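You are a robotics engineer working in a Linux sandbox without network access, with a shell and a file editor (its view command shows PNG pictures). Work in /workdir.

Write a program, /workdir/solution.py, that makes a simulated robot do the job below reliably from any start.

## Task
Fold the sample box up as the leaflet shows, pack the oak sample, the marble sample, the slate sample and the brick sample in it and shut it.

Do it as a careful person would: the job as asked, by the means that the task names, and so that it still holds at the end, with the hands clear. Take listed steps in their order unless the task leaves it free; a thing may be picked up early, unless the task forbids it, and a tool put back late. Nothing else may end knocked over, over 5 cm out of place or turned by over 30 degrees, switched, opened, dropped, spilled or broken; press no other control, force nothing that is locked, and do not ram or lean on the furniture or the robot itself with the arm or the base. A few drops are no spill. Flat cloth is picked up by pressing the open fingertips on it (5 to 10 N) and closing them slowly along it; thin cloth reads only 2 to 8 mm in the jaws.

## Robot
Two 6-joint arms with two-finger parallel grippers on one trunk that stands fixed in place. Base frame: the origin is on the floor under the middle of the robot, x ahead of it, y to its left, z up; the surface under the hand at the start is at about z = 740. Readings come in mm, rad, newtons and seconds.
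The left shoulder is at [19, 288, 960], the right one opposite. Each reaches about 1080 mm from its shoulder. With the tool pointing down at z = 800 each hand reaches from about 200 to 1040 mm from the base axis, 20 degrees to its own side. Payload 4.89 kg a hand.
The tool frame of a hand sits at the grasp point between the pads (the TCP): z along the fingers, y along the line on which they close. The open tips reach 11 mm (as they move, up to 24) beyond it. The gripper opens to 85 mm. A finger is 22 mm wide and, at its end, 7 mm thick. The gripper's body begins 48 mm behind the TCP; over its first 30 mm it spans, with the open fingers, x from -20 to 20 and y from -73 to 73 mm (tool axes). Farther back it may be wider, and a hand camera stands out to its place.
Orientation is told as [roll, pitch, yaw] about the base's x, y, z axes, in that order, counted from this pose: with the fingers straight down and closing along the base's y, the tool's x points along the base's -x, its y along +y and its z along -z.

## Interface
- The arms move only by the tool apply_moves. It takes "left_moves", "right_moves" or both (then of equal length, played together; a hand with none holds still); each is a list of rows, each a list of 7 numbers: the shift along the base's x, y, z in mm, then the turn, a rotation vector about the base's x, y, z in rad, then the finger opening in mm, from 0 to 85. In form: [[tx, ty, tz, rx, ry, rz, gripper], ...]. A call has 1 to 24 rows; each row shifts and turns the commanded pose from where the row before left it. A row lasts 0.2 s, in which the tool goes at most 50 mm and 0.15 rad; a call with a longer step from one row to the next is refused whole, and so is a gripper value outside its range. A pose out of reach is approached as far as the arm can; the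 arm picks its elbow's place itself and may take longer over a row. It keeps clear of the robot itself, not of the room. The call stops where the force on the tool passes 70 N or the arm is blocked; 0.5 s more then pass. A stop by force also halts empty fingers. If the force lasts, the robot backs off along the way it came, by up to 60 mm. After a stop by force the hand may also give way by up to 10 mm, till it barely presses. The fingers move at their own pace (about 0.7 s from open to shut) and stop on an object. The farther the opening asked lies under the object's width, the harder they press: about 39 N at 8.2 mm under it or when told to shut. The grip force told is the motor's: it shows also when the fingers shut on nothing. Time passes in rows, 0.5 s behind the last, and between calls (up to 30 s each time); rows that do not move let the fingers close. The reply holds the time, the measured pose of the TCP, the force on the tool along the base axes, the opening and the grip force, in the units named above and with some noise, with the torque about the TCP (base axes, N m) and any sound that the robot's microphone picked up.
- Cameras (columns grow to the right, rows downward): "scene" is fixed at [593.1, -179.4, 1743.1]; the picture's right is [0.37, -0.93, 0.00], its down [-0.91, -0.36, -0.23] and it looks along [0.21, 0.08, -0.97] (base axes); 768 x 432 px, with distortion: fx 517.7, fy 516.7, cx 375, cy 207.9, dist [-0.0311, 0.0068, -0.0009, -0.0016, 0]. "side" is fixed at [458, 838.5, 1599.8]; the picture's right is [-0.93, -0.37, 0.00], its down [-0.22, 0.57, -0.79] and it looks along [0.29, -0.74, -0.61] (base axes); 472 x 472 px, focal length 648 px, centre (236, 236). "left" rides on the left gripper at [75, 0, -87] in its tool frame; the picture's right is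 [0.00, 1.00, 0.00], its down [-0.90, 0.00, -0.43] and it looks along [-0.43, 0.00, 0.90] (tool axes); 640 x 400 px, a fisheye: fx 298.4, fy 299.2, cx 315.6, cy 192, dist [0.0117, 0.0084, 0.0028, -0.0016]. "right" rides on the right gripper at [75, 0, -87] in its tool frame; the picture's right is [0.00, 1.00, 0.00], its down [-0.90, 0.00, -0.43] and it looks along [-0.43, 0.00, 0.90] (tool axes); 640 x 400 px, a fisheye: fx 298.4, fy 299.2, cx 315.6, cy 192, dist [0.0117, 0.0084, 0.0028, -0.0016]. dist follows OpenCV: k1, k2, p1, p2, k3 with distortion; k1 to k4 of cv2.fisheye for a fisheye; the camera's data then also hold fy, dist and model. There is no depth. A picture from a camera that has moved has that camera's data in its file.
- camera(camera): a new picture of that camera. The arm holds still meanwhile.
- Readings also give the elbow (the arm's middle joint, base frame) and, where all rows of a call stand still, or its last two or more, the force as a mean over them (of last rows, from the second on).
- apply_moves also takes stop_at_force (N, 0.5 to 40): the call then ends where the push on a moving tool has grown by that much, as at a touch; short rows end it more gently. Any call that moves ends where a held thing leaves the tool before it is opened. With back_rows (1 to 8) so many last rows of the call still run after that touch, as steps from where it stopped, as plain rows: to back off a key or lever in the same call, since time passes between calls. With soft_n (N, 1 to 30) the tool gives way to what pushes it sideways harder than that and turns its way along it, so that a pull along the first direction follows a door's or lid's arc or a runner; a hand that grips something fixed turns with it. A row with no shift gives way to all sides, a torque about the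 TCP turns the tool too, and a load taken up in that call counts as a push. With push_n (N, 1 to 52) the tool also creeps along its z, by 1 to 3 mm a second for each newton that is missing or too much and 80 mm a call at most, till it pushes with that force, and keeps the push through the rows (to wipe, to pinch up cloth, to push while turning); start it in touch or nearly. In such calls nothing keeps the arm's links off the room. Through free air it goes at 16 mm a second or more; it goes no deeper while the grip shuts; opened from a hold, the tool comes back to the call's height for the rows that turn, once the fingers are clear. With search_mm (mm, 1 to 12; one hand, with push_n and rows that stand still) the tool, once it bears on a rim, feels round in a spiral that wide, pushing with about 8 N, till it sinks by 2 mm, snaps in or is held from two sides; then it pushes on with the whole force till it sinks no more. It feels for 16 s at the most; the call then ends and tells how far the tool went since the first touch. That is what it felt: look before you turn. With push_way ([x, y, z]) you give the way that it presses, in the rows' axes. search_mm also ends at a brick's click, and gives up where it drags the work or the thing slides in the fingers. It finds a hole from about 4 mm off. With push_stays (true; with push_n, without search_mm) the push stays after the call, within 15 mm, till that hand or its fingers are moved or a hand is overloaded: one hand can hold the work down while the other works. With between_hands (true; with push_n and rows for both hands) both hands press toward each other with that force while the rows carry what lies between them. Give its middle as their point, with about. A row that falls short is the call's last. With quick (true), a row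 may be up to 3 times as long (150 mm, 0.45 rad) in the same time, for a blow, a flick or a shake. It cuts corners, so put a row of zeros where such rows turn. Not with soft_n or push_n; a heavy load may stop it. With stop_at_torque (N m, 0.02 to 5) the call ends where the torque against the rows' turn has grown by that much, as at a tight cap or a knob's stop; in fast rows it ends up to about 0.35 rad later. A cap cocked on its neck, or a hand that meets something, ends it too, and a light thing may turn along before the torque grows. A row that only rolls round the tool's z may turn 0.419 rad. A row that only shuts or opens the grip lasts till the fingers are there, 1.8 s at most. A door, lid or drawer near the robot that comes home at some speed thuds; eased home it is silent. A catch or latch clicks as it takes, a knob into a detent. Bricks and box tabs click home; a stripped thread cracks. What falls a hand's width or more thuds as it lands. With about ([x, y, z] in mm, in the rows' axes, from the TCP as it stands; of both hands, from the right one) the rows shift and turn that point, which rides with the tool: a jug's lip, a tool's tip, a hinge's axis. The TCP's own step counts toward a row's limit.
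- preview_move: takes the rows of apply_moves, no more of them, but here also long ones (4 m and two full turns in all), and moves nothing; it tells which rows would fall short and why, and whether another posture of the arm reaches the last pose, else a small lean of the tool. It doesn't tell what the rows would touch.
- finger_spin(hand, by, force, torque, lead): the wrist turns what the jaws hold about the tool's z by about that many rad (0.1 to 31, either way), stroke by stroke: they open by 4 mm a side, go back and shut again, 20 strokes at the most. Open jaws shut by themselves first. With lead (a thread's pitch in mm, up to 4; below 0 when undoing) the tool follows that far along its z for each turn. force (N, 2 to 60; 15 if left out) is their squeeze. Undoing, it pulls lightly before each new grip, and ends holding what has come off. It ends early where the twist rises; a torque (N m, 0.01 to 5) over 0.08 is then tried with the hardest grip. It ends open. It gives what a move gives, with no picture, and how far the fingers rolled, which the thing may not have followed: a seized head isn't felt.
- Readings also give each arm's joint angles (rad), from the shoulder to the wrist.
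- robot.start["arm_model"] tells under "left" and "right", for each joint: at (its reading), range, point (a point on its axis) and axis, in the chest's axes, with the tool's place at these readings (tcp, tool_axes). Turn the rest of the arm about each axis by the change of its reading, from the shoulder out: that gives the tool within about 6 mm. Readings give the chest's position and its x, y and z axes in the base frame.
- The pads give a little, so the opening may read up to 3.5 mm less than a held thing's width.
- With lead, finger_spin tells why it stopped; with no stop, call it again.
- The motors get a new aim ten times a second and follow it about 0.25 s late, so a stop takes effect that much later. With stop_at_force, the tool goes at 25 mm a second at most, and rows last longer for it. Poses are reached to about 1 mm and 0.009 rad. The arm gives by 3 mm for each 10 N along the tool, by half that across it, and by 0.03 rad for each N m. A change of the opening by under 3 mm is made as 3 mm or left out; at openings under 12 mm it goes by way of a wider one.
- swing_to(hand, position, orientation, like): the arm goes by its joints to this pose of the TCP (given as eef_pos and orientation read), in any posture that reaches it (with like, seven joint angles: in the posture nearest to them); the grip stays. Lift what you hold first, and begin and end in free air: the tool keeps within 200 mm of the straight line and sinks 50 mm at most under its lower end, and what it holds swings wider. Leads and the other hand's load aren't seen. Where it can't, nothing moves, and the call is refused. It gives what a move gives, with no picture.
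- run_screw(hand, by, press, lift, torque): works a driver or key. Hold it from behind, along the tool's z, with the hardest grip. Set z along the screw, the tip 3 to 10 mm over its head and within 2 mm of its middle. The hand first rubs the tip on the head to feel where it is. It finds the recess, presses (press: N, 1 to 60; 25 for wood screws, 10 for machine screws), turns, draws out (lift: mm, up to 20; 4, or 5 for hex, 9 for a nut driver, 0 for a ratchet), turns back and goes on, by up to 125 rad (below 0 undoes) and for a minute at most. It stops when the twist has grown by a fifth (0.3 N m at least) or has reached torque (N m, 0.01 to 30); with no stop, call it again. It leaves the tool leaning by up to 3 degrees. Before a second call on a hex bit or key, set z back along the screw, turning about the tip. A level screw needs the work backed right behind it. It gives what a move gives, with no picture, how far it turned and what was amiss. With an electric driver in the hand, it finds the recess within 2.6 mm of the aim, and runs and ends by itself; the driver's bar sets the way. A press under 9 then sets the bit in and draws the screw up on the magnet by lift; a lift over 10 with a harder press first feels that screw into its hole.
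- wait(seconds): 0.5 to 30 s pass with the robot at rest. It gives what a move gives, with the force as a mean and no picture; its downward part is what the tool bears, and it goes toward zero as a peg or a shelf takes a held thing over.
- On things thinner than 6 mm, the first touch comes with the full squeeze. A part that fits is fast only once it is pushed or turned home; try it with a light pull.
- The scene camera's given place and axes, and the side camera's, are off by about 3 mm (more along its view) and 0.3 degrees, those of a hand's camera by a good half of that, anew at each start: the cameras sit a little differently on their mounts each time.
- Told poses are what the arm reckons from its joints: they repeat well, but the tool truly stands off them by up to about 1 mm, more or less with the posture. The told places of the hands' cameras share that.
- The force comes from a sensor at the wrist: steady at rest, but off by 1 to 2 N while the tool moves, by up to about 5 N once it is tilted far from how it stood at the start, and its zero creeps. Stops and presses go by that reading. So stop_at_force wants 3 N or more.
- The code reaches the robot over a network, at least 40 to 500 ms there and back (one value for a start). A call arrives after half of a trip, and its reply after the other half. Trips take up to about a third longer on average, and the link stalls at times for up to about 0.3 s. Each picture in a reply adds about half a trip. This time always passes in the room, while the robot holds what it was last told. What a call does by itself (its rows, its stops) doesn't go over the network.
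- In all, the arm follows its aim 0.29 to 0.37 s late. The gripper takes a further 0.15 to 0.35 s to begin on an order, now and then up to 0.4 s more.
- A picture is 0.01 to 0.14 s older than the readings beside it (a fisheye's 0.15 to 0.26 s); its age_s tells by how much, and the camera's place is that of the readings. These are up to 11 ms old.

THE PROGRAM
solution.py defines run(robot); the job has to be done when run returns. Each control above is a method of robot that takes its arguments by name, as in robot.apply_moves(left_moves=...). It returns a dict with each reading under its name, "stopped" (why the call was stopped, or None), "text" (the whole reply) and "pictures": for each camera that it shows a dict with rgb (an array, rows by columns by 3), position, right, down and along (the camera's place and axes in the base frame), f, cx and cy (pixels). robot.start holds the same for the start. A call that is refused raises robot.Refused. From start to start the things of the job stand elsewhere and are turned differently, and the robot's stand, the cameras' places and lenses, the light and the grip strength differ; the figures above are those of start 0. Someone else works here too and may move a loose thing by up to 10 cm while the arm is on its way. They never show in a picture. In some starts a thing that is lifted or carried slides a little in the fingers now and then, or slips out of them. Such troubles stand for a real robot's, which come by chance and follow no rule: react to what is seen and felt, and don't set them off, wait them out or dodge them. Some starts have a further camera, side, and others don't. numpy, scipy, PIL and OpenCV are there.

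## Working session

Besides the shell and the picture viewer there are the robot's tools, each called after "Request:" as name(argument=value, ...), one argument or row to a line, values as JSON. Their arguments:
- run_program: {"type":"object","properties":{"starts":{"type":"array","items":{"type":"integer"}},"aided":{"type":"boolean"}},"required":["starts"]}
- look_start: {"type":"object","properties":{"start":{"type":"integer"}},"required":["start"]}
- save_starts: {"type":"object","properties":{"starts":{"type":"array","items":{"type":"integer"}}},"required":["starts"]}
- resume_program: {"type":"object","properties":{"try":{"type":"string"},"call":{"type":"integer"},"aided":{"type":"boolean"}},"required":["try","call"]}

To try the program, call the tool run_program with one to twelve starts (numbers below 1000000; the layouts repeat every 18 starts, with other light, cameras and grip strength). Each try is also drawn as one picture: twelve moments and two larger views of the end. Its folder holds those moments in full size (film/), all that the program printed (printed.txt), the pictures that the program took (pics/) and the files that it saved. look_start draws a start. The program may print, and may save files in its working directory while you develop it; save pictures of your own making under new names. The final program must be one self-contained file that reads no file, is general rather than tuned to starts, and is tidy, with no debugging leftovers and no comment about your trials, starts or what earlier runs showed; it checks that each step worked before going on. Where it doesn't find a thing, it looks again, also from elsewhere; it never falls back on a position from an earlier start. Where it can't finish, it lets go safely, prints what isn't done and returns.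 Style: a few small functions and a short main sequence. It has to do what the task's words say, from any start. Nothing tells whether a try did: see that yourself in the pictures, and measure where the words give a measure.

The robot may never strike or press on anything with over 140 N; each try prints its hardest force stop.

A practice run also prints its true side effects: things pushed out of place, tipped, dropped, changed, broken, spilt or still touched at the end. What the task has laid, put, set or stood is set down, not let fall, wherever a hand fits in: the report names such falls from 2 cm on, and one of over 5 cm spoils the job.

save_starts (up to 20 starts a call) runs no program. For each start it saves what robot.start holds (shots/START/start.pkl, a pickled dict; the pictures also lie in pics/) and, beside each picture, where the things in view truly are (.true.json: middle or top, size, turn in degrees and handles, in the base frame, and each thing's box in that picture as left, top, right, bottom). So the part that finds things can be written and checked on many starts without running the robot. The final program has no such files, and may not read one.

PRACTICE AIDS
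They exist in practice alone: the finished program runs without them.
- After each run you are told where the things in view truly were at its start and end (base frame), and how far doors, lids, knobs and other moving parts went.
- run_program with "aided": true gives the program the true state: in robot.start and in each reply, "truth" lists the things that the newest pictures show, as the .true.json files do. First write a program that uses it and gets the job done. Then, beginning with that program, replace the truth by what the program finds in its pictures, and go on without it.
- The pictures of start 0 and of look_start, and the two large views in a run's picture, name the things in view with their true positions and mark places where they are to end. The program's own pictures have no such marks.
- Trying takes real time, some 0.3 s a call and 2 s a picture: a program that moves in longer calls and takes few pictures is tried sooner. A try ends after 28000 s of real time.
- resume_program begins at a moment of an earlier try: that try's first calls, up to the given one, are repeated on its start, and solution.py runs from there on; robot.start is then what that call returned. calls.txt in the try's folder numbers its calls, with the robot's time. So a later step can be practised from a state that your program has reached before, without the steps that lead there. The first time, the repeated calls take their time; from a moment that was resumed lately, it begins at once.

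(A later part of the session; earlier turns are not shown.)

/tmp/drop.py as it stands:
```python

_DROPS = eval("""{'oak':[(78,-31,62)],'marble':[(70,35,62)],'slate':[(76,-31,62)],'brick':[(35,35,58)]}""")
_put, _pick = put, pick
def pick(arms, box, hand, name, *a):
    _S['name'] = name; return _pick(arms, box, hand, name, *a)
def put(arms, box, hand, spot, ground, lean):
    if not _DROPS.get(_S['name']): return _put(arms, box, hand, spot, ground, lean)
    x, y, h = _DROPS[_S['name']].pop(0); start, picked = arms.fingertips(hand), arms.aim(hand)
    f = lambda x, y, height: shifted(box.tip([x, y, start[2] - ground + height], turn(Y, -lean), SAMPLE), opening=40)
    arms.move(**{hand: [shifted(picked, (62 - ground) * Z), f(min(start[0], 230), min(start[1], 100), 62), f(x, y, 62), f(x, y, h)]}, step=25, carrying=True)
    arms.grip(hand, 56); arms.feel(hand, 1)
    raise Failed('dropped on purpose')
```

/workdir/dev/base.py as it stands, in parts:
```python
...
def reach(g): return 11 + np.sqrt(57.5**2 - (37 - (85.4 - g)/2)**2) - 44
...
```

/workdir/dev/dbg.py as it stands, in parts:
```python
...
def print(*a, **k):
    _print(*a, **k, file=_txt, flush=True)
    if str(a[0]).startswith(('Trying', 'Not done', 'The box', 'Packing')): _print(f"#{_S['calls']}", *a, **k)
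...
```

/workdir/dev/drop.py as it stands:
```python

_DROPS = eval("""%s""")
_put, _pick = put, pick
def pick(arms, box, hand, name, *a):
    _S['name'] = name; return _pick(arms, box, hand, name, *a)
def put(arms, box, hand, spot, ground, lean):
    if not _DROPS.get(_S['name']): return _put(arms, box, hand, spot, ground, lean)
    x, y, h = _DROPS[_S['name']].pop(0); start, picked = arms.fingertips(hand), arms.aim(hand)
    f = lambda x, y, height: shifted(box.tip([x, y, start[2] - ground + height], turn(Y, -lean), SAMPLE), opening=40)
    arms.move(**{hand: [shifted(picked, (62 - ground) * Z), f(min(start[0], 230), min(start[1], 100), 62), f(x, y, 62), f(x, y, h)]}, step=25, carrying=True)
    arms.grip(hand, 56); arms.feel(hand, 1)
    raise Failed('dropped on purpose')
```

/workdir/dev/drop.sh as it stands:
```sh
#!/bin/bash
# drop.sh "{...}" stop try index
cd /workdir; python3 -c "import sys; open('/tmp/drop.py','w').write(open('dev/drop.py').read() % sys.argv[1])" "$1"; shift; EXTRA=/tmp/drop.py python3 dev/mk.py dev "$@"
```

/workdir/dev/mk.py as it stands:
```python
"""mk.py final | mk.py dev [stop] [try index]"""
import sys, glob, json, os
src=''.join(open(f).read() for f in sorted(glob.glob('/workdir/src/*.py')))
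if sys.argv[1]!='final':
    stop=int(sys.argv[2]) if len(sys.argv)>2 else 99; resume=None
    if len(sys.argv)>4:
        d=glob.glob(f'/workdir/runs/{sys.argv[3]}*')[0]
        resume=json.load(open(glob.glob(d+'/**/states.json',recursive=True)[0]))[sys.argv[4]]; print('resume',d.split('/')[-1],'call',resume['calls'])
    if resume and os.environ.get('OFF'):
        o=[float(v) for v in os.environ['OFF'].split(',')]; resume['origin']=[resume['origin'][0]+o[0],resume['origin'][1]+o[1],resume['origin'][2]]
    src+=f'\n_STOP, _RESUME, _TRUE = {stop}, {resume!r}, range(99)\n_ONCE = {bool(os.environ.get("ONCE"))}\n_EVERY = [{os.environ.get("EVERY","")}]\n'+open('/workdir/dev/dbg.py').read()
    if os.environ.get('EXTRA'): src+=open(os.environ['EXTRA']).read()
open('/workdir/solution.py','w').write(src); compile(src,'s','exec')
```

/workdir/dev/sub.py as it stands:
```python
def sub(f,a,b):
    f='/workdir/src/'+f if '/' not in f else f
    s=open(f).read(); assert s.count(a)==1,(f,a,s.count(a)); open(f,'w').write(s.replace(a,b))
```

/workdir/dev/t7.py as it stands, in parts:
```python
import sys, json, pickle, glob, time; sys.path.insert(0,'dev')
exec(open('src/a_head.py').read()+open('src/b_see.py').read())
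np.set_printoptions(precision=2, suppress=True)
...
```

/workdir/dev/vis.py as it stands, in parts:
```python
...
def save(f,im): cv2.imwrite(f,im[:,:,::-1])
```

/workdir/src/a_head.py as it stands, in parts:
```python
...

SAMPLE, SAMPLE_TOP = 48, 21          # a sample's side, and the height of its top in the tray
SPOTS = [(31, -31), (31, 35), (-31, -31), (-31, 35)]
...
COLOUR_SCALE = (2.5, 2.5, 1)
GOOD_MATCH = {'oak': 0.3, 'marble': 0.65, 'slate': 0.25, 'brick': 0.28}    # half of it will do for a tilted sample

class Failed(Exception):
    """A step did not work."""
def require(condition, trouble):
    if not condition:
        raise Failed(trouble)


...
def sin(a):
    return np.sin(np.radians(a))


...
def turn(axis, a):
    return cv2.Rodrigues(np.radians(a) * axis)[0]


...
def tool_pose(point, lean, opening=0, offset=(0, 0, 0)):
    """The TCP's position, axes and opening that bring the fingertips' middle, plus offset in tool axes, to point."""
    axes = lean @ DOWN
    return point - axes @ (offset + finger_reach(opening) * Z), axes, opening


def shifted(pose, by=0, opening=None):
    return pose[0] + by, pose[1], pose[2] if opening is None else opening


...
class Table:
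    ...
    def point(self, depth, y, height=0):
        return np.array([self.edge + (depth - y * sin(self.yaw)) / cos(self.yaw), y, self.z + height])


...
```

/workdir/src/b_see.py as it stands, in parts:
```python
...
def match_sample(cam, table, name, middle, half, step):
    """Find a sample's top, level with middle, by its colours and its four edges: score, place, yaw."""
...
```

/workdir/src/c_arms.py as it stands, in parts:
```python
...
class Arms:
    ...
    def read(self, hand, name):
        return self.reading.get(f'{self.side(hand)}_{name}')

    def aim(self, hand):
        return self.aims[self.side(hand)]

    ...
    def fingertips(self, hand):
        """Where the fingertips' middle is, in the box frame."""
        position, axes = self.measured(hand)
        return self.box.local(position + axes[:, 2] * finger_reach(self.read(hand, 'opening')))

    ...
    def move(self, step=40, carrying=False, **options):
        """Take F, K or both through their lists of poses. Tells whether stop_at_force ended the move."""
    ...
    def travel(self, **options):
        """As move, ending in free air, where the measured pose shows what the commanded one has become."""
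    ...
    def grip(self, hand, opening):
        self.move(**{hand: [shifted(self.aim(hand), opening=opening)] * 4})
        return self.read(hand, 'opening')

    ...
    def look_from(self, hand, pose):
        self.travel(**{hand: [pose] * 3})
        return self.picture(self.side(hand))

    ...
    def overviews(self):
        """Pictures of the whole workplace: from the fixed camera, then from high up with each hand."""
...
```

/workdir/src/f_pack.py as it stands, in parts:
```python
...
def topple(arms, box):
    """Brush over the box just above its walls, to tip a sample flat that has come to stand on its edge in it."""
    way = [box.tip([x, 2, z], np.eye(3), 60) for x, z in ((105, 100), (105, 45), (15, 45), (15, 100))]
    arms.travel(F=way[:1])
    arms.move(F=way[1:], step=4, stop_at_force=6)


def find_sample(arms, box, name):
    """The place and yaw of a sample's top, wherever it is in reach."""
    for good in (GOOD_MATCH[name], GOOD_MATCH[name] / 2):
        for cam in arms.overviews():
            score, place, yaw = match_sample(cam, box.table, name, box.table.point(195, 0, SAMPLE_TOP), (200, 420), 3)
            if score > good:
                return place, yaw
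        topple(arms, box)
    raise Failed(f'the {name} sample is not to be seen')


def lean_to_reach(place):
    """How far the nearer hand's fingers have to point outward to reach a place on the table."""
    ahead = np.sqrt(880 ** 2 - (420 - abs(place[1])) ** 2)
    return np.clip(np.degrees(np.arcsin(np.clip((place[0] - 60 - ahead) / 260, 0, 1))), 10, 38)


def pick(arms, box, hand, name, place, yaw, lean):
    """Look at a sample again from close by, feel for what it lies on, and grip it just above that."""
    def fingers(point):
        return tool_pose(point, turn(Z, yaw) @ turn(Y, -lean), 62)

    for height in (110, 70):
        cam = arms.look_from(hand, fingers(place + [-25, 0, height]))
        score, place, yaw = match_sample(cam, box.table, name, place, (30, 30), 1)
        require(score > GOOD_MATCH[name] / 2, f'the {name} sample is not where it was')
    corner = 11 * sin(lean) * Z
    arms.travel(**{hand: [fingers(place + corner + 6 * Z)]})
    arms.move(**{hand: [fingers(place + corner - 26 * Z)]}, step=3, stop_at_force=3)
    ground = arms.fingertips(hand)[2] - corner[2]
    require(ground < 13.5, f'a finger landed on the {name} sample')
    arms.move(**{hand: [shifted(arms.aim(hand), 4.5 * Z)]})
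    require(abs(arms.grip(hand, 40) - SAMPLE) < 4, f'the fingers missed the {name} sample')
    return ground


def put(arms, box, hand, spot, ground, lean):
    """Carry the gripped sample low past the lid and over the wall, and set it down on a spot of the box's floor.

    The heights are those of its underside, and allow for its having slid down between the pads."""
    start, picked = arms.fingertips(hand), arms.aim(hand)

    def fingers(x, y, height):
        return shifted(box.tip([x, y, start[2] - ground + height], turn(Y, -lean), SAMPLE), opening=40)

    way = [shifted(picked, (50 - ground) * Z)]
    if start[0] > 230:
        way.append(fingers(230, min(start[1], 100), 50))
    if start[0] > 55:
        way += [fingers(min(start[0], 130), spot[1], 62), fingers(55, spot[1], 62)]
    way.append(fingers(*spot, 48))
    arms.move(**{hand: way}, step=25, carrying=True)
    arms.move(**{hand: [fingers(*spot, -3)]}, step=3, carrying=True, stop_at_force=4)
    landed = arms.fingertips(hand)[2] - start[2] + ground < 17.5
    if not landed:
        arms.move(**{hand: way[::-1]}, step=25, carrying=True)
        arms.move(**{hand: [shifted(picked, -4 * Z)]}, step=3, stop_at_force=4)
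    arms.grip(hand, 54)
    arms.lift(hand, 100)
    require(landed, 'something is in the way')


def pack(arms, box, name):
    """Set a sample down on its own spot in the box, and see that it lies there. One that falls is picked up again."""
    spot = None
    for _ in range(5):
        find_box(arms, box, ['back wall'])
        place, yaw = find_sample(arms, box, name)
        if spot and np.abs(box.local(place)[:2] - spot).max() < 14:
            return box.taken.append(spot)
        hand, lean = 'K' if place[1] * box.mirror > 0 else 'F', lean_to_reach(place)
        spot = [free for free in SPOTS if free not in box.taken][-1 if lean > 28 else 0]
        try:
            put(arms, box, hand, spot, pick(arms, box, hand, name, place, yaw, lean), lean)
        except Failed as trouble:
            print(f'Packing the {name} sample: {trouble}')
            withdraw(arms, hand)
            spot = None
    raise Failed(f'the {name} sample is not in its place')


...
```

Request:
resume_program(
  try="058_start345680",
  call=202,
)

```text
start 345680: the program ran to its end; ended at 887 s after 178 calls; force stops 0; side effects: none; picture: runs/064_start345680/film.png
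truly, at the start (base frame, mm): sample box middle [757.0, -14.0, 741.0], turned 20.0 degrees; oak sample middle [948.0, 86.0, 753.0], turned -85.0 degrees; sample box inside top [757.0, -12.0, 743.0], turned 20.0 degrees; marble sample middle [950.0, 7.0, 753.0], turned -92.0 degrees; slate sample middle [953.0, -72.0, 753.0], turned -90.0 degrees; brick sample middle [955.0, -151.0, 753.0], turned -83.0 degrees; sample box left lid wing middle [591.0, 159.0, 741.0], turned to 0.0 degrees (shut 90.0, open 0.0); sample box left back ear middle [620.0, 53.0, 741.0], turned to 0.0 degrees (shut 90.0, open 0.0); sample box left front ear middle [696.0, -156.0, 741.0], turned to 0.0 degrees (shut 90.0, open 0.0); sample box lid middle [683.0, 190.0, 741.0], turned to -0.0 degrees (shut 90.0, open 0.0); sample box lid flap middle [648.0, 285.0, 741.0], turned to 0.0 degrees (shut 90.0, open 0.0); sample box inner wall middle [811.0, -161.0, 741.0], turned to 0.0 degrees (shut 90.0, open 0.0); sample box back wall middle [719.0, 90.0, 741.0], turned to -0.0 degrees (shut 90.0, open 0.0); sample box wall top middle [803.0, -140.0, 741.0], turned to 0.0 degrees (shut 90.0, open 0.0); sample box front wall middle [795.0, -119.0, 741.0], turned to -0.0 degrees (shut 90.0, open 0.0); sample box left side middle [657.0, -50.0, 741.0], turned to 0.0 degrees (shut 90.0, open 0.0)
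truly, at the end (base frame, mm): sample box middle [640.0, -72.0, 741.0], turned 0.0 degrees; oak sample middle [655.0, -109.0, 751.0], turned -87.0 degrees; sample box inside top [640.0, -71.0, 743.0], turned 0.0 degrees; marble sample middle [591.0, -40.0, 751.0], turned -90.0 degrees; slate sample middle [601.0, -105.0, 751.0], turned -89.0 degrees; brick sample middle [598.0, -39.0, 767.0], turned -91.0 degrees; sample box lid flap middle [638.0, 234.0, 786.0], turned to 64.6 degrees (shut 90.0, open 0.0); sample box left lid wing middle [551.0, 144.0, 774.0], turned to 66.0 degrees (shut 90.0, open 0.0); sample box left front ear middle [578.0, -161.0, 761.0], turned to 89.5 degrees (shut 90.0, open 0.0); sample box wall top middle [641.0, -161.0, 781.0], turned to 90.6 degrees (shut 90.0, open 0.0); sample box front wall middle [641.0, -164.0, 761.0], turned to 89.2 degrees (shut 90.0, open 0.0); sample box inner wall middle [641.0, -157.0, 761.0], turned to 88.4 degrees (shut 90.0, open 0.0); sample box lid middle [639.0, 143.0, 760.0], turned to -2.4 degrees (shut 90.0, open 0.0)
truly, parts that move: sample box left lid wing turns from 90 (shut) to 0 (open) degrees: 0 at the start, 0 to 66.1 on the way, 66 at the end; sample box left back ear turns from 90 (shut) to 0 (open) degrees: 0 at the start, 0 to 88.4 on the way, 88.4 at the end; sample box left front ear turns from 90 (shut) to 0 (open) degrees: 0 at the start, 0 to 89.5 on the way, 89.5 at the end; sample box lid turns from 90 (shut) to 0 (open) degrees: -0 at the start, -2.5 to -0 on the way, -2.4 at the end; sample box lid flap turns from 90 (shut) to 0 (open) degrees: 0 at the start, 0 to 64.6 on the way, 64.6 at the end; sample box inner wall turns from 90 (shut) to 0 (open) degrees: 0 at the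 start, 0 to 88.4 on the way, 88.4 at the end; sample box back wall turns from 90 (shut) to 0 (open) degrees: -0 at the start, -0 to 10.1 on the way, 10.1 at the end; sample box wall top turns from 90 (shut) to 0 (open) degrees: 0 at the start, 0 to 90.6 on the way, 90.6 at the end
#218 Packing the oak sample: dropped on purpose
#256 Packing the marble sample: dropped on purpose
#294 Packing the slate sample: dropped on purpose
#345 Packing the brick sample: dropped on purpose
#357 Packing the brick sample: a finger landed on the brick sample
#380 The box is folded, packed and shut.
```

```bash
cd /workdir; grep -E "oak|marble|slate|brick" runs/064_start345680/log.txt | cut -c1-100 | head -60; grep -E "^(30[0-9]|31[0-9]|32[0-8]|35[3-9]|36[6-9]|37[0-4]) " runs/064_start345680/moves.txt | sed -E 's/\|F \[-2[01][^|]*\|/|/; s/\|K \[-2[0-9][^|]*$//' | cut -c1-110; python3 - <<'E'
from PIL import Image
import glob
fs=[f for f in sorted(glob.glob('/workdir/runs/064_start345680/pics/*_scene.png'))][1::2]
print([f[-13:-10] for f in fs])
W=Image.new('RGB',(5*380,3*380))
for i,n in enumerate(fs[:15]):
    W.paste(Image.open(n).convert('RGB').crop((260,230,450,420)).resize((380,380)),((i%5)*380,(i//5)*380))
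W.resize((1500,900)).save('/workdir/v/drop064.png')
E
```

```text
[16] pack the oak sample #202 t515
   oak#207 0.59 [946.   87.8] 9
   oak#209 0.59 [944.7  86.3] 5
   oak#211 0.57 [945.3  85.9] 5
Packing the oak sample: dropped on purpose
   oak#224 0.31 [ 663.  -110.2] -9
   oak#226 0.16 [ 661.7 -108.5] -7
   oak#228 0.16 [ 661.3 -108.8] -7
   oak#241 0.31 [ 670.  -107.9] -3
[17] pack the marble sample #241 t595
   marble#245 0.82 [948.6   8. ] 3
   marble#247 0.73 [948.2   7.5] -1
   marble#249 0.69 [947.8   8.1] -1
Packing the marble sample: dropped on purpose
   marble#262 0.94 [660.  -46.2] 3
   marble#264 0.85 [659.6 -45.6] -1
   marble#266 0.84 [659.2 -45. ] -1
   marble#279 0.94 [667.5 -41.7] -3
[18] pack the slate sample #279 t670
   slate#283 0.44 [951.3 -71.6] -3
   slate#285 0.49 [950.8 -72. ] -1
   slate#287 0.50 [950.4 -72.4] -1
Packing the slate sample: dropped on purpose
   slate#300 0.09 [946.9  98. ] 3
   slate#303 0.09 [ 729.6 -111.6] -9
   slate#306 0.08 [ 730.  -120.6] 3
   slate#313 0.27 [ 687.2 -104.9] 3
   slate#315 0.15 [ 688.8 -105.1] 7
   slate#317 0.14 [ 689.3 -104.5] 7
   slate#330 0.35 [ 600.1 -106.4] 3
[19] pack the brick sample #330 t787
   brick#334 0.58 [ 953.4 -151. ] 9
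   brick#336 0.62 [ 952.  -151.6] 7
   brick#338 0.57 [ 952.7 -151.9] 7
Packing the brick sample: dropped on purpose
   brick#351 0.56 [676.2 -30.8] 9
   brick#353 0.33 [684.8 -31.8] 3
   brick#355 0.25 [686.5 -33.2] 3
Packing the brick sample: a finger landed on the brick sample
   brick#363 0.54 [676.2 -30.8] 9
   brick#365 0.33 [684.8 -31.8] 3
   brick#367 0.26 [686.4 -32.1] 5
   brick#380 0.56 [593.5 -37.7] 3
301 717.1 apply_moves |F [ 68.9  -4.9 320.7] F[-0.9  0.7 -0.7] g0.0 
303 720.8 apply_moves 
304 726.8 apply_moves |K [ 70.8 153.7 319.4] F[ 1.   0.3 -0.2] g0.0 
306 730.5 apply_moves 
307 736.4 apply_moves |F [105.    0.5 100.5] F[-0.7  0.2  0. ] g60.2 
308 742.1 apply_moves |F [67.4  2.3 44.2] F[-0.4  1.3  0.4] g59.5 
309 747.7 apply_moves |F [15.8  2.3 87. ] F[-0.8 -0.4  0.2] g60.2 
310 749.2 apply_moves |F [16.   2.5 99. ] F[-0.2  0.2  0.1] g60.2 
311 750.6 apply_moves |F [ 16.5   2.3 209.9] F[-0.4  0.5 -0.3] g60.2 
312 753.7 apply_moves 
314 759.9 apply_moves |F [ 23.3 -30.  131.5] F[-0.4  0.1  0.1] g62.4 
316 763.1 apply_moves |F [ 25.2 -30.1  92. ] F[0.  0.7 0.6] g62.4 
318 766.0 apply_moves |F [ 50.5 -30.2  29.8] F[-0.7  0.5  0.9] g62.4 
319 768.3 apply_moves |F [ 50.8 -30.1  14. ] F[-0.4  0.4  0.9] g62.4 
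320 769.3 apply_moves |F [ 50.6 -30.1  18.3] F[-0.3 -0.2  0.2] g62.4 
321 771.4 apply_moves |F [ 51.2 -30.1  15.2] F[-0.3 -0.3  0.1] g48.0 
322 773.4 apply_moves |F [-31.4 -31.3  50.9] F[ 0.5  0.4 -1.5] g48.0 
323 777.4 apply_moves |F [-31.  -30.6  15.1] F[-0.4  1.   0.5] g48.0 
324 779.5 apply_moves |F [-31.2 -30.6  16.3] F[-0.3  0.7  0.5] g54.4 
325 781.0 apply_moves |F [-31.1 -30.8 116.8] F[-0.3  0.2 -0.3] g54.4 
326 782.4 apply_moves |F [-31.5 -30.8 210.1] F[-0.3  0.2 -0.5] g54.4 
327 785.2 apply_moves 
354 838.5 apply_moves |F [22.6 43.2 91.2] F[-0.6  0.5  0.4] g62.1 
356 841.2 apply_moves |F [49.3 40.9 29.7] F[-1.   0.   0.1] g62.1 
357 843.1 apply_moves |F [49.9 41.2 18.7] F[-0.9  0.5 -0.4] g62.1 
358 844.8 apply_moves |F [ 40.8  41.5 132.3] F[-0.8  0.4 -0.3] g62.1 
359 846.3 apply_moves |F [ 40.8  40.8 212.1] F[-0.3 -0.2 -0.2] g62.1 
366 861.3 apply_moves |F [21.2 43.2 90.8] F[-0.6  0.5  0.3] g62.1 
368 864.1 apply_moves |F [48.8 41.9 28.8] F[-1.   0.5  0.4] g62.1 
369 867.0 apply_moves |F [47.8 42.2  4.9] F[-0.7  0.2  0.8] g62.1 
370 868.0 apply_moves |F [47.8 42.5  8.9] F[-0.5  0.  -0.2] g62.1 
371 870.1 apply_moves |F [48.8 42.8  6.7] F[-1.3 -0.1 -0.3] g48.3 
372 872.1 apply_moves |F [-30.4  34.5  51.3] F[-0.9 -0.4 -1.1] g48.3 
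373 876.6 apply_moves |F [-30.   35.1   6.7] F[-0.1  0.3  0.7] g48.3 
374 878.7 apply_moves |F [-30.2  35.1   7.8] F[-0.3  0.7  0. ] g54.4 
['249', '267', '285', '289', '307', '324', '328', '345', '374', '378', '395', '407', '424']
```

View /workdir/v/drop064.png

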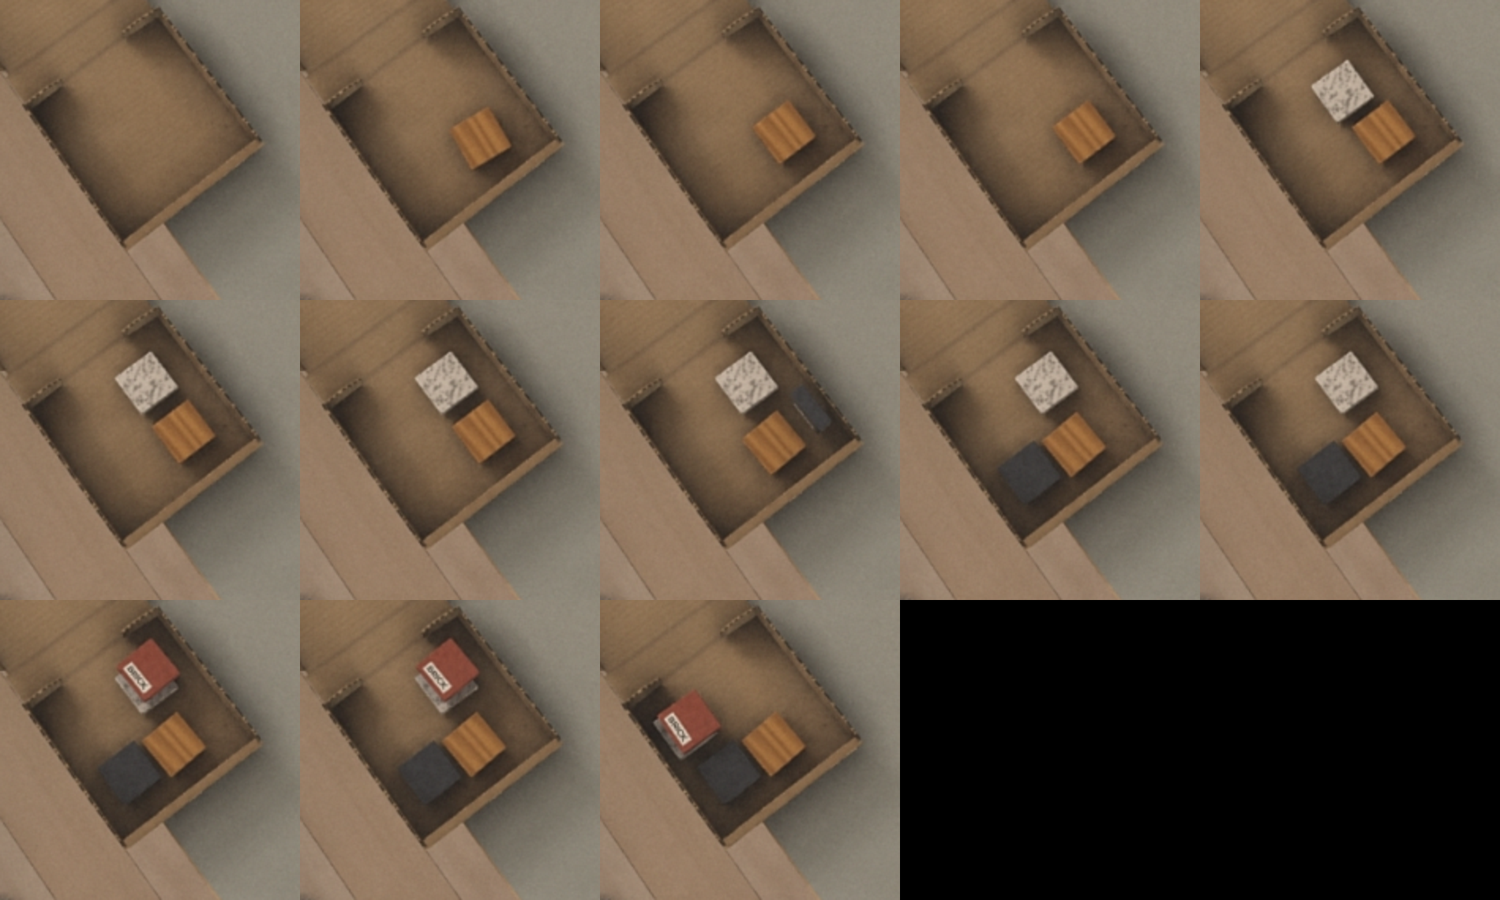

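```bash
cd /workdir && python3 - <<'E'
import sys; sys.path.insert(0,'dev')
from sub import sub
sub('a_head.py',"{'oak': 0.3, 'marble': 0.65, 'slate': 0.25, 'brick': 0.28}","{'oak': 0.2, 'marble': 0.65, 'slate': 0.22, 'brick': 0.2}")
E
dev/drop.sh "{'oak':[(84,-31,62)],'marble':[(10,35,56)],'slate':[(60,-31,62)],'brick':[(73,35,62)]}" 99 058_start901237 16; grep -E "oak|marble|slate|brick" runs/058_start901237/log.txt | cut -c1-70 | head -8
```

```text
resume 058_start901237 call 194
[16] pack the oak sample #194 t470
   oak#199 0.56 [1005.3   32.2] 3
   oak#201 0.53 [1004.9   32.8] 3
   oak#203 0.57 [1005.5   32.4] 3
   oak#216 0.49 [660.6 -39.9] 3
[17] pack the marble sample #216 t513
   marble#220 0.81 [1006.4  -45.8] 3
   marble#222 0.69 [1007.   -46.3] -3
```

Request:
resume_program(
  try="058_start901237",
  call=194,
)

```text
start 901237: the program ran to its end; ended at 1516 s after 413 calls; force stops 0; side effects: marble sample was let fall 5 cm into its place; slate sample was let fall 5 cm into its place; picture: runs/065_start901237/film.png
truly, at the start (base frame, mm): sample box middle [796.0, -89.0, 741.0], turned 15.0 degrees; oak sample middle [1008.0, 34.0, 753.0], turned -87.0 degrees; sample box inside top [796.0, -88.0, 743.0], turned 15.0 degrees; marble sample middle [1008.0, -45.0, 753.0], turned -94.0 degrees; slate sample middle [1008.0, -124.0, 753.0], turned -92.0 degrees; brick sample middle [1008.0, -203.0, 753.0], turned -85.0 degrees; sample box left front ear middle [724.0, -226.0, 741.0], turned to 0.0 degrees (shut 90.0, open 0.0); sample box inner wall middle [838.0, -240.0, 741.0], turned to 0.0 degrees (shut 90.0, open 0.0); sample box left lid wing middle [644.0, 97.0, 741.0], turned to 0.0 degrees (shut 90.0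, open 0.0); sample box wall top middle [832.0, -219.0, 741.0], turned to 0.0 degrees (shut 90.0, open 0.0); sample box front wall middle [826.0, -197.0, 741.0], turned to -0.0 degrees (shut 90.0, open 0.0); sample box lid flap middle [712.0, 218.0, 741.0], turned to 0.0 degrees (shut 90.0, open 0.0); sample box lid middle [739.0, 120.0, 741.0], turned to -0.0 degrees (shut 90.0, open 0.0); sample box left side middle [694.0, -117.0, 741.0], turned to 0.0 degrees (shut 90.0, open 0.0); sample box left back ear middle [665.0, -11.0, 741.0], turned to 0.0 degrees (shut 90.0, open 0.0); sample box right front ear middle [928.0, -170.0, 741.0], turned to 0.0 degrees (shut 90.0, open 0.0)
truly, at the end (base frame, mm): sample box middle [697.0, -76.0, 741.0], turned 1.0 degrees; oak sample middle [727.0, -107.0, 751.0], turned -88.0 degrees; sample box inside top [697.0, -74.0, 743.0], turned 1.0 degrees; marble sample middle [728.0, -41.0, 751.0], turned -90.0 degrees; slate sample middle [759.0, -99.0, 763.0], turned -89.0 degrees; brick sample middle [1008.0, -204.0, 753.0], turned -85.0 degrees; sample box wall top middle [698.0, -165.0, 781.0], turned to 88.7 degrees (shut 90.0, open 0.0); sample box right side middle [784.0, -75.0, 761.0], turned to 88.9 degrees (shut 90.0, open 0.0); sample box inner wall middle [698.0, -161.0, 762.0], turned to 90.3 degrees (shut 90.0, open 0.0); sample box right front ear middle [761.0, -164.0, 761.0], turned to 89.5 degrees (shut 90.0, open 0.0); sample box front wall middle [698.0, -168.0, 761.0], turned to 89.2 degrees (shut 90.0, open 0.0); sample box left front ear middle [636.0, -165.0, 761.0], turned to 89.5 degrees (shut 90.0, open 0.0); sample box left side middle [611.0, -77.0, 761.0], turned to 89.6 degrees (shut 90.0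, open 0.0); sample box right back ear middle [761.0, 14.0, 761.0], turned to 86.4 degrees (shut 90.0, open 0.0); sample box left back ear middle [632.0, 12.0, 761.0], turned to 89.9 degrees (shut 90.0, open 0.0); sample box back wall middle [696.0, 35.0, 744.0], turned to 8.7 degrees (shut 90.0, open 0.0)
truly, parts that move: sample box left front ear turns from 90 (shut) to 0 (open) degrees: 0 at the start, -44.8 to 152 on the way, 89.5 at the end; sample box inner wall turns from 90 (shut) to 0 (open) degrees: 0 at the start, 0 to 118.5 on the way, 90.3 at the end; sample box left lid wing turns from 90 (shut) to 0 (open) degrees: 0 at the start, -0.1 to 114 on the way, 65.7 at the end; sample box wall top turns from 90 (shut) to 0 (open) degrees: 0 at the start, 0 to 97.7 on the way, 88.7 at the end; sample box front wall turns from 90 (shut) to 0 (open) degrees: -0 at the start, -0 to 91.6 on the way, 89.2 at the end; sample box lid flap turns from 90 (shut) to 0 (open) degrees: 0 at the start, 0 to 111.5 on the way, 64.2 at the end; sample box lid turns from 90 (shut) to 0 (open) degrees: -0 at the start, -3 to 9.4 on the way, -2.5 at the end; sample box left side turns from 90 (shut) to 0 (open) degrees: 0 at the start, 0 to 150.4 on the way, 89.6 at the end
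#210 Packing the oak sample: dropped on purpose
#274 Packing the marble sample: dropped on purpose
#312 Packing the slate sample: dropped on purpose
#333 Packing the slate sample: the slate sample is not where it was
#354 Packing the slate sample: the slate sample is not where it was
#375 Packing the slate sample: the slate sample is not where it was
#396 Packing the slate sample: the slate sample is not where it was
#397 Trying to pack the slate sample: the slate sample is not in its place
#417 Packing the slate sample: the slate sample is not where it was
#438 Packing the slate sample: the slate sample is not where it was
#459 Packing the slate sample: the slate sample is not where it was
#480 Packing the slate sample: the slate sample is not where it was
#501 Packing the slate sample: the slate sample is not where it was
#502 Trying to pack the slate sample: the slate sample is not in its place
#522 Packing the slate sample: the slate sample is not where it was
#543 Packing the slate sample: the slate sample is not where it was
#564 Packing the slate sample: the slate sample is not where it was
#585 Packing the slate sample: the slate sample is not where it was
#606 Packing the slate sample: the slate sample is not where it was
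#607 Trying to pack the slate sample: the slate sample is not in its place
#607 Not done: pack the slate sample; pack the brick sample; raise the lid; tuck the wings in; tuck the flap in; push the box onto the table
```

```bash
cd /workdir; grep -E "oak|marble|slate|brick" runs/065_start901237/log.txt | cut -c1-100 | head -56;  grep -E "^(28[3-9]|29[0-3]) " runs/065_start901237/moves.txt | sed -E 's/\|F \[-2[0-9][0-9][^|]*\|/|/; s/\|K \[-2[0-9][^|]*$//' | cut -c1-110; python3 - <<'E'
from PIL import Image
import glob
fs=sorted(glob.glob('/workdir/runs/065_start901237/pics/*.png'))[-4:]
print(fs)
W=Image.new('RGB',(1536,864))
for i,n in enumerate(fs):
    W.paste(Image.open(n).convert('RGB').resize((768,432)),((i%2)*768,(i//2)*432))
W.save('/workdir/v/drop065.png')
E
```

```text
[16] pack the oak sample #194 t470
   oak#199 0.56 [1005.3   32.2] 3
   oak#201 0.51 [1005.9   32.9] 3
   oak#203 0.55 [1005.5   32.4] 3
Packing the oak sample: dropped on purpose
   oak#216 0.19 [ 725.1 -105.1] -3
   oak#219 0.15 [ 724.2 -105.7] 3
   oak#222 0.15 [ 725.1 -105.1] -3
   oak#229 0.18 [ 725.1 -105.1] -3
   oak#231 0.13 [ 722.7 -105.4] -1
   oak#233 0.13 [ 722.3 -104.8] -3
   oak#246 0.19 [ 728.  -108.2] -3
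   oak#249 0.17 [ 727.3 -108.5] 3
   oak#252 0.14 [ 727.3 -108.5] 3
   oak#259 0.18 [ 728.  -108.2] -3
[17] pack the marble sample #259 t629
   marble#263 0.81 [1006.4  -45.8] 3
   marble#265 0.70 [1006.   -46.2] -3
   marble#267 0.56 [1005.6  -45.6] -3
Packing the marble sample: dropped on purpose
   marble#280 0.90 [705.9 -43.5] 3
   marble#282 0.83 [703.4 -42.1] 3
   marble#284 0.76 [702.9 -41.5] 5
   marble#297 0.93 [726.9 -42.4] 3
[18] pack the slate sample #297 t697
   slate#301 0.42 [1006.4 -125.8] -3
   slate#303 0.47 [1005.  -125.2] -1
   slate#305 0.49 [1004.6 -124.6] -3
Packing the slate sample: dropped on purpose
   slate#318 0.13 [ 764.4 -101.1] -3
   slate#321 0.11 [ 766.  -100.5] 3
   slate#324 0.07 [ 760.  -100.6] 15
   slate#331 0.12 [ 764.4 -101.1] -3
   slate#333 0.08 [761.9 -99.7] 3
Packing the slate sample: the slate sample is not where it was
   slate#339 0.12 [ 764.4 -101.1] -3
   slate#342 0.12 [ 766.  -100.5] 3
   slate#345 0.07 [ 757.7 -102.1] 9
   slate#352 0.13 [ 764.4 -101.1] -3
   slate#354 0.08 [761.9 -99.7] 3
Packing the slate sample: the slate sample is not where it was
   slate#360 0.13 [ 764.4 -101.1] -3
   slate#363 0.11 [ 766.  -100.5] 3
   slate#366 0.07 [ 981.8 -149.2] 3
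   slate#373 0.13 [ 764.4 -101.1] -3
   slate#375 0.08 [ 762.  -100.7] 3
Packing the slate sample: the slate sample is not where it was
   slate#381 0.13 [ 764.4 -101.1] -3
   slate#384 0.12 [ 766.  -100.5] 3
   slate#387 0.06 [ 760.  -100.6] 15
   slate#394 0.13 [ 764.4 -101.1] -3
   slate#396 0.07 [ 762.  -100.6] 1
Packing the slate sample: the slate sample is not where it was
Trying to pack the slate sample: the slate sample is not in its place
   slate#402 0.14 [ 764.4 -101.1] -3
   slate#405 0.11 [ 766.  -100.5] 3
283 675.3 apply_moves |F [-16.4  34.5  91. ] F[ 0.2  0.7 -1.1] g62.5 
285 677.7 apply_moves |F [ 8.  34.6 28.9] F[ 0.4  0.5 -0.6] g62.5 
286 679.9 apply_moves |F [ 8.4 34.9 13. ] F[-0.1  0.8 -0.3] g62.5 
287 680.8 apply_moves |F [ 8.6 34.7 17.4] F[ 0.7  0.5 -1.2] g62.5 
288 682.9 apply_moves |F [ 9.1 34.7 14.7] F[ 0.7  0.7 -1.2] g48.5 
289 684.2 apply_moves |F [30.4 35.  52. ] F[ 0.3  0.8 -2.4] g48.5 
290 688.0 apply_moves |F [30.9 34.8 14.6] F[ 0.6  0.8 -0.8] g48.5 
291 689.9 apply_moves |F [30.7 34.8 15.7] F[ 0.7  0.6 -0.6] g54.5 
292 691.2 apply_moves |F [ 30.6  34.6 115.5] F[ 0.2  0.5 -1.3] g54.5 
293 692.5 apply_moves |F [ 30.5  35.  209.5] F[ 0.2  0.3 -1.4] g54.5 
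['/workdir/runs/065_start901237/pics/641_right.png', '/workdir/runs/065_start901237/pics/644_left.png', '/workdir/runs/065_start901237/pics/652_scene.png', '/workdir/runs/065_start901237/pics/654_right.png']
```

View /workdir/v/drop065.png

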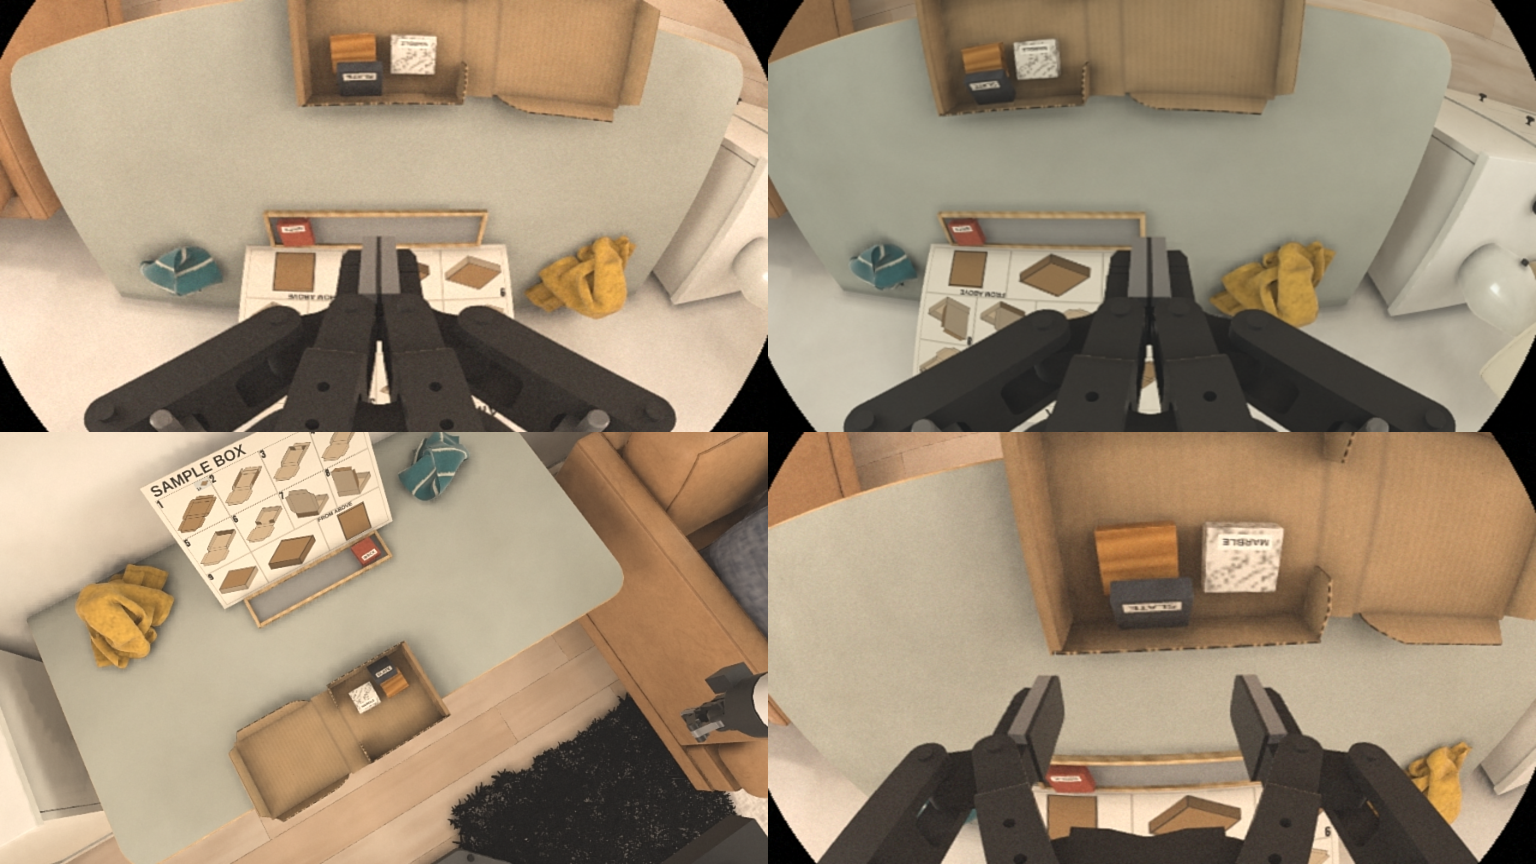

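```bash
cd /workdir && python3 - <<'E'
import sys; sys.path.insert(0,'dev')
from sub import sub
sub('a_head.py',"""    # half of it will do for a tilted sample""","")
sub('a_head.py',"SAMPLE, SAMPLE_TOP = 48, 21          # a sample's side, and the height of its top in the tray",
 "SAMPLE = 48                          # a sample's side\nTRAY_FLOOR, SAMPLE_TOP = 5, 21       # the heights of its underside and its top in the tray")
s=open('src/f_pack.py').read()
a=s.index('def find_sample'); b=s.index('def lean_to_reach')
s=s[:a]+'''def find_sample(arms, box, name):
    """The score, place and yaw of a sample's top, wherever it is in reach. A tilted one matches less well."""
    for good in (GOOD_MATCH[name], GOOD_MATCH[name] / 2):
        for cam in arms.overviews():
            match = match_sample(cam, box.table, name, box.table.point(195, 0, SAMPLE_TOP), (200, 420), 3)
            if match[0] > good:
                return match
        topple(arms, box)
    raise Failed(f'the {name} sample is not to be seen')


'''+s[b:]
a=s.index('def pick(arms'); b=s.index('def put(arms')
s=s[:a]+'''def pick(arms, box, hand, name, score, place, yaw, lean):
    """Look at a sample again from close by, feel for what it lies on, and grip it just above that."""
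    def fingers(point):
        return tool_pose(point, turn(Z, yaw) @ turn(Y, -lean), 62)

    for height in (110, 70):
        cam = arms.look_from(hand, fingers(place + [-25, 0, height]))
        close_score, place, yaw = match_sample(cam, box.table, name, place, (30, 30), 1)
        require(close_score > score / 3, f'the {name} sample is not where it was')
    corner = 11 * sin(lean) * Z
    arms.travel(**{hand: [fingers(place + corner + 6 * Z)]})
    arms.move(**{hand: [fingers(place + corner - 26 * Z)]}, step=3, stop_at_force=3)
    ground = min(arms.fingertips(hand)[2] - corner[2], TRAY_FLOOR)
    arms.move(**{hand: [shifted(arms.aim(hand), 4.5 * Z)]})
    require(abs(arms.grip(hand, 40) - SAMPLE) < 4, f'the fingers missed the {name} sample')
    return ground


'''+s[b:]
open('src/f_pack.py','w').write(s)
sub('f_pack.py','        place, yaw = find_sample(arms, box, name)','        score, place, yaw = find_sample(arms, box, name)')
sub('f_pack.py','pick(arms, box, hand, name, place, yaw, lean), lean)','pick(arms, box, hand, name, score, place, yaw, lean), lean)')
E
grep -n "GOOD_MATCH" src/*.py | cut -c1-140; dev/drop.sh "{'marble':[(10,35,56)],'slate':[(60,-31,62)],'brick':[(73,35,62)]}" 99 058_start901237 16
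```

```text
src/a_head.py:38:GOOD_MATCH = {'oak': 0.2, 'marble': 0.65, 'slate': 0.22, 'brick': 0.2}
src/f_pack.py:28:    for good in (GOOD_MATCH[name], GOOD_MATCH[name] / 2):
resume 058_start901237 call 194
```

Request:
resume_program(
  try="058_start901237",
  call=194,
)

```text
start 901237: the program ran to its end; ended at 1262 s after 393 calls; force stops 0; side effects: none; picture: runs/066_start901237/film.png
truly, at the start (base frame, mm): sample box middle [796.0, -89.0, 741.0], turned 15.0 degrees; oak sample middle [1008.0, 34.0, 753.0], turned -87.0 degrees; sample box inside top [796.0, -88.0, 743.0], turned 15.0 degrees; marble sample middle [1008.0, -45.0, 753.0], turned -94.0 degrees; slate sample middle [1008.0, -124.0, 753.0], turned -92.0 degrees; brick sample middle [1008.0, -203.0, 753.0], turned -85.0 degrees; sample box left front ear middle [724.0, -226.0, 741.0], turned to 0.0 degrees (shut 90.0, open 0.0); sample box inner wall middle [838.0, -240.0, 741.0], turned to 0.0 degrees (shut 90.0, open 0.0); sample box left lid wing middle [644.0, 97.0, 741.0], turned to 0.0 degrees (shut 90.0, open 0.0); sample box wall top middle [832.0, -219.0, 741.0], turned to 0.0 degrees (shut 90.0, open 0.0); sample box front wall middle [826.0, -197.0, 741.0], turned to -0.0 degrees (shut 90.0, open 0.0); sample box lid flap middle [712.0, 218.0, 741.0], turned to 0.0 degrees (shut 90.0, open 0.0); sample box lid middle [739.0, 120.0, 741.0], turned to -0.0 degrees (shut 90.0, open 0.0); sample box left side middle [694.0, -117.0, 741.0], turned to 0.0 degrees (shut 90.0, open 0.0); sample box left back ear middle [665.0, -11.0, 741.0], turned to 0.0 degrees (shut 90.0, open 0.0); sample box right front ear middle [928.0, -170.0, 741.0], turned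 to 0.0 degrees (shut 90.0, open 0.0)
truly, at the end (base frame, mm): sample box middle [698.0, -79.0, 741.0], turned 1.0 degrees; oak sample middle [660.0, -44.0, 751.0], turned -87.0 degrees; sample box inside top [698.0, -78.0, 743.0], turned 1.0 degrees; marble sample middle [716.0, -44.0, 751.0], turned -90.0 degrees; slate sample middle [754.0, -44.0, 761.0], turned -90.0 degrees; brick sample middle [1008.0, -203.0, 753.0], turned -85.0 degrees; sample box right back ear middle [762.0, 11.0, 761.0], turned to 86.3 degrees (shut 90.0, open 0.0); sample box right side middle [785.0, -78.0, 761.0], turned to 88.9 degrees (shut 90.0, open 0.0); sample box wall top middle [699.0, -168.0, 781.0], turned to 88.6 degrees (shut 90.0, open 0.0); sample box left back ear middle [633.0, 8.0, 761.0], turned to 89.9 degrees (shut 90.0, open 0.0); sample box left side middle [612.0, -80.0, 761.0], turned to 89.6 degrees (shut 90.0, open 0.0); sample box back wall middle [697.0, 32.0, 745.0], turned to 9.4 degrees (shut 90.0, open 0.0); sample box inner wall middle [699.0, -164.0, 762.0], turned to 90.4 degrees (shut 90.0, open 0.0); sample box front wall middle [699.0, -171.0, 761.0], turned to 89.2 degrees (shut 90.0, open 0.0); sample box left front ear middle [637.0, -168.0, 761.0], turned to 89.5 degrees (shut 90.0, open 0.0); sample box lid middle [696.0, 137.0, 758.0], turned to -2.5 degrees (shut 90.0, open 0.0)
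truly, parts that move: sample box left front ear turns from 90 (shut) to 0 (open) degrees: 0 at the start, 0 to 89.5 on the way, 89.5 at the end; sample box inner wall turns from 90 (shut) to 0 (open) degrees: 0 at the start, 0 to 90.4 on the way, 90.4 at the end; sample box left lid wing turns from 90 (shut) to 0 (open) degrees: 0 at the start, 0 to 65.7 on the way, 65.7 at the end; sample box wall top turns from 90 (shut) to 0 (open) degrees: 0 at the start, 0 to 88.7 on the way, 88.6 at the end; sample box front wall turns from 90 (shut) to 0 (open) degrees: -0 at the start, -0 to 89.2 on the way, 89.2 at the end; sample box lid flap turns from 90 (shut) to 0 (open) degrees: 0 at the start, 0 to 64.2 on the way, 64.1 at the end; sample box lid turns from 90 (shut) to 0 (open) degrees: -0 at the start, -2.6 to -0 on the way, -2.5 at the end; sample box left side turns from 90 (shut) to 0 (open) degrees: 0 at the start, 0 to 89.6 on the way, 89.6 at the end
#231 Packing the marble sample: dropped on purpose
#269 Packing the slate sample: dropped on purpose
#302 Packing the slate sample: something is in the way
#352 Packing the slate sample: something is in the way
#372 Packing the slate sample: something is in the way
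#373 Trying to pack the slate sample: the slate sample is not in its place
#393 Packing the slate sample: something is in the way
#413 Packing the slate sample: something is in the way
#433 Packing the slate sample: something is in the way
#453 Packing the slate sample: something is in the way
#473 Packing the slate sample: something is in the way
#474 Trying to pack the slate sample: the slate sample is not in its place
#494 Packing the slate sample: something is in the way
#514 Packing the slate sample: something is in the way
#534 Packing the slate sample: something is in the way
#554 Packing the slate sample: something is in the way
#585 Trying to pack the slate sample: the slate sample is not in its place
#587 Not done: pack the slate sample; pack the brick sample; raise the lid; tuck the wings in; tuck the flap in; push the box onto the table
```

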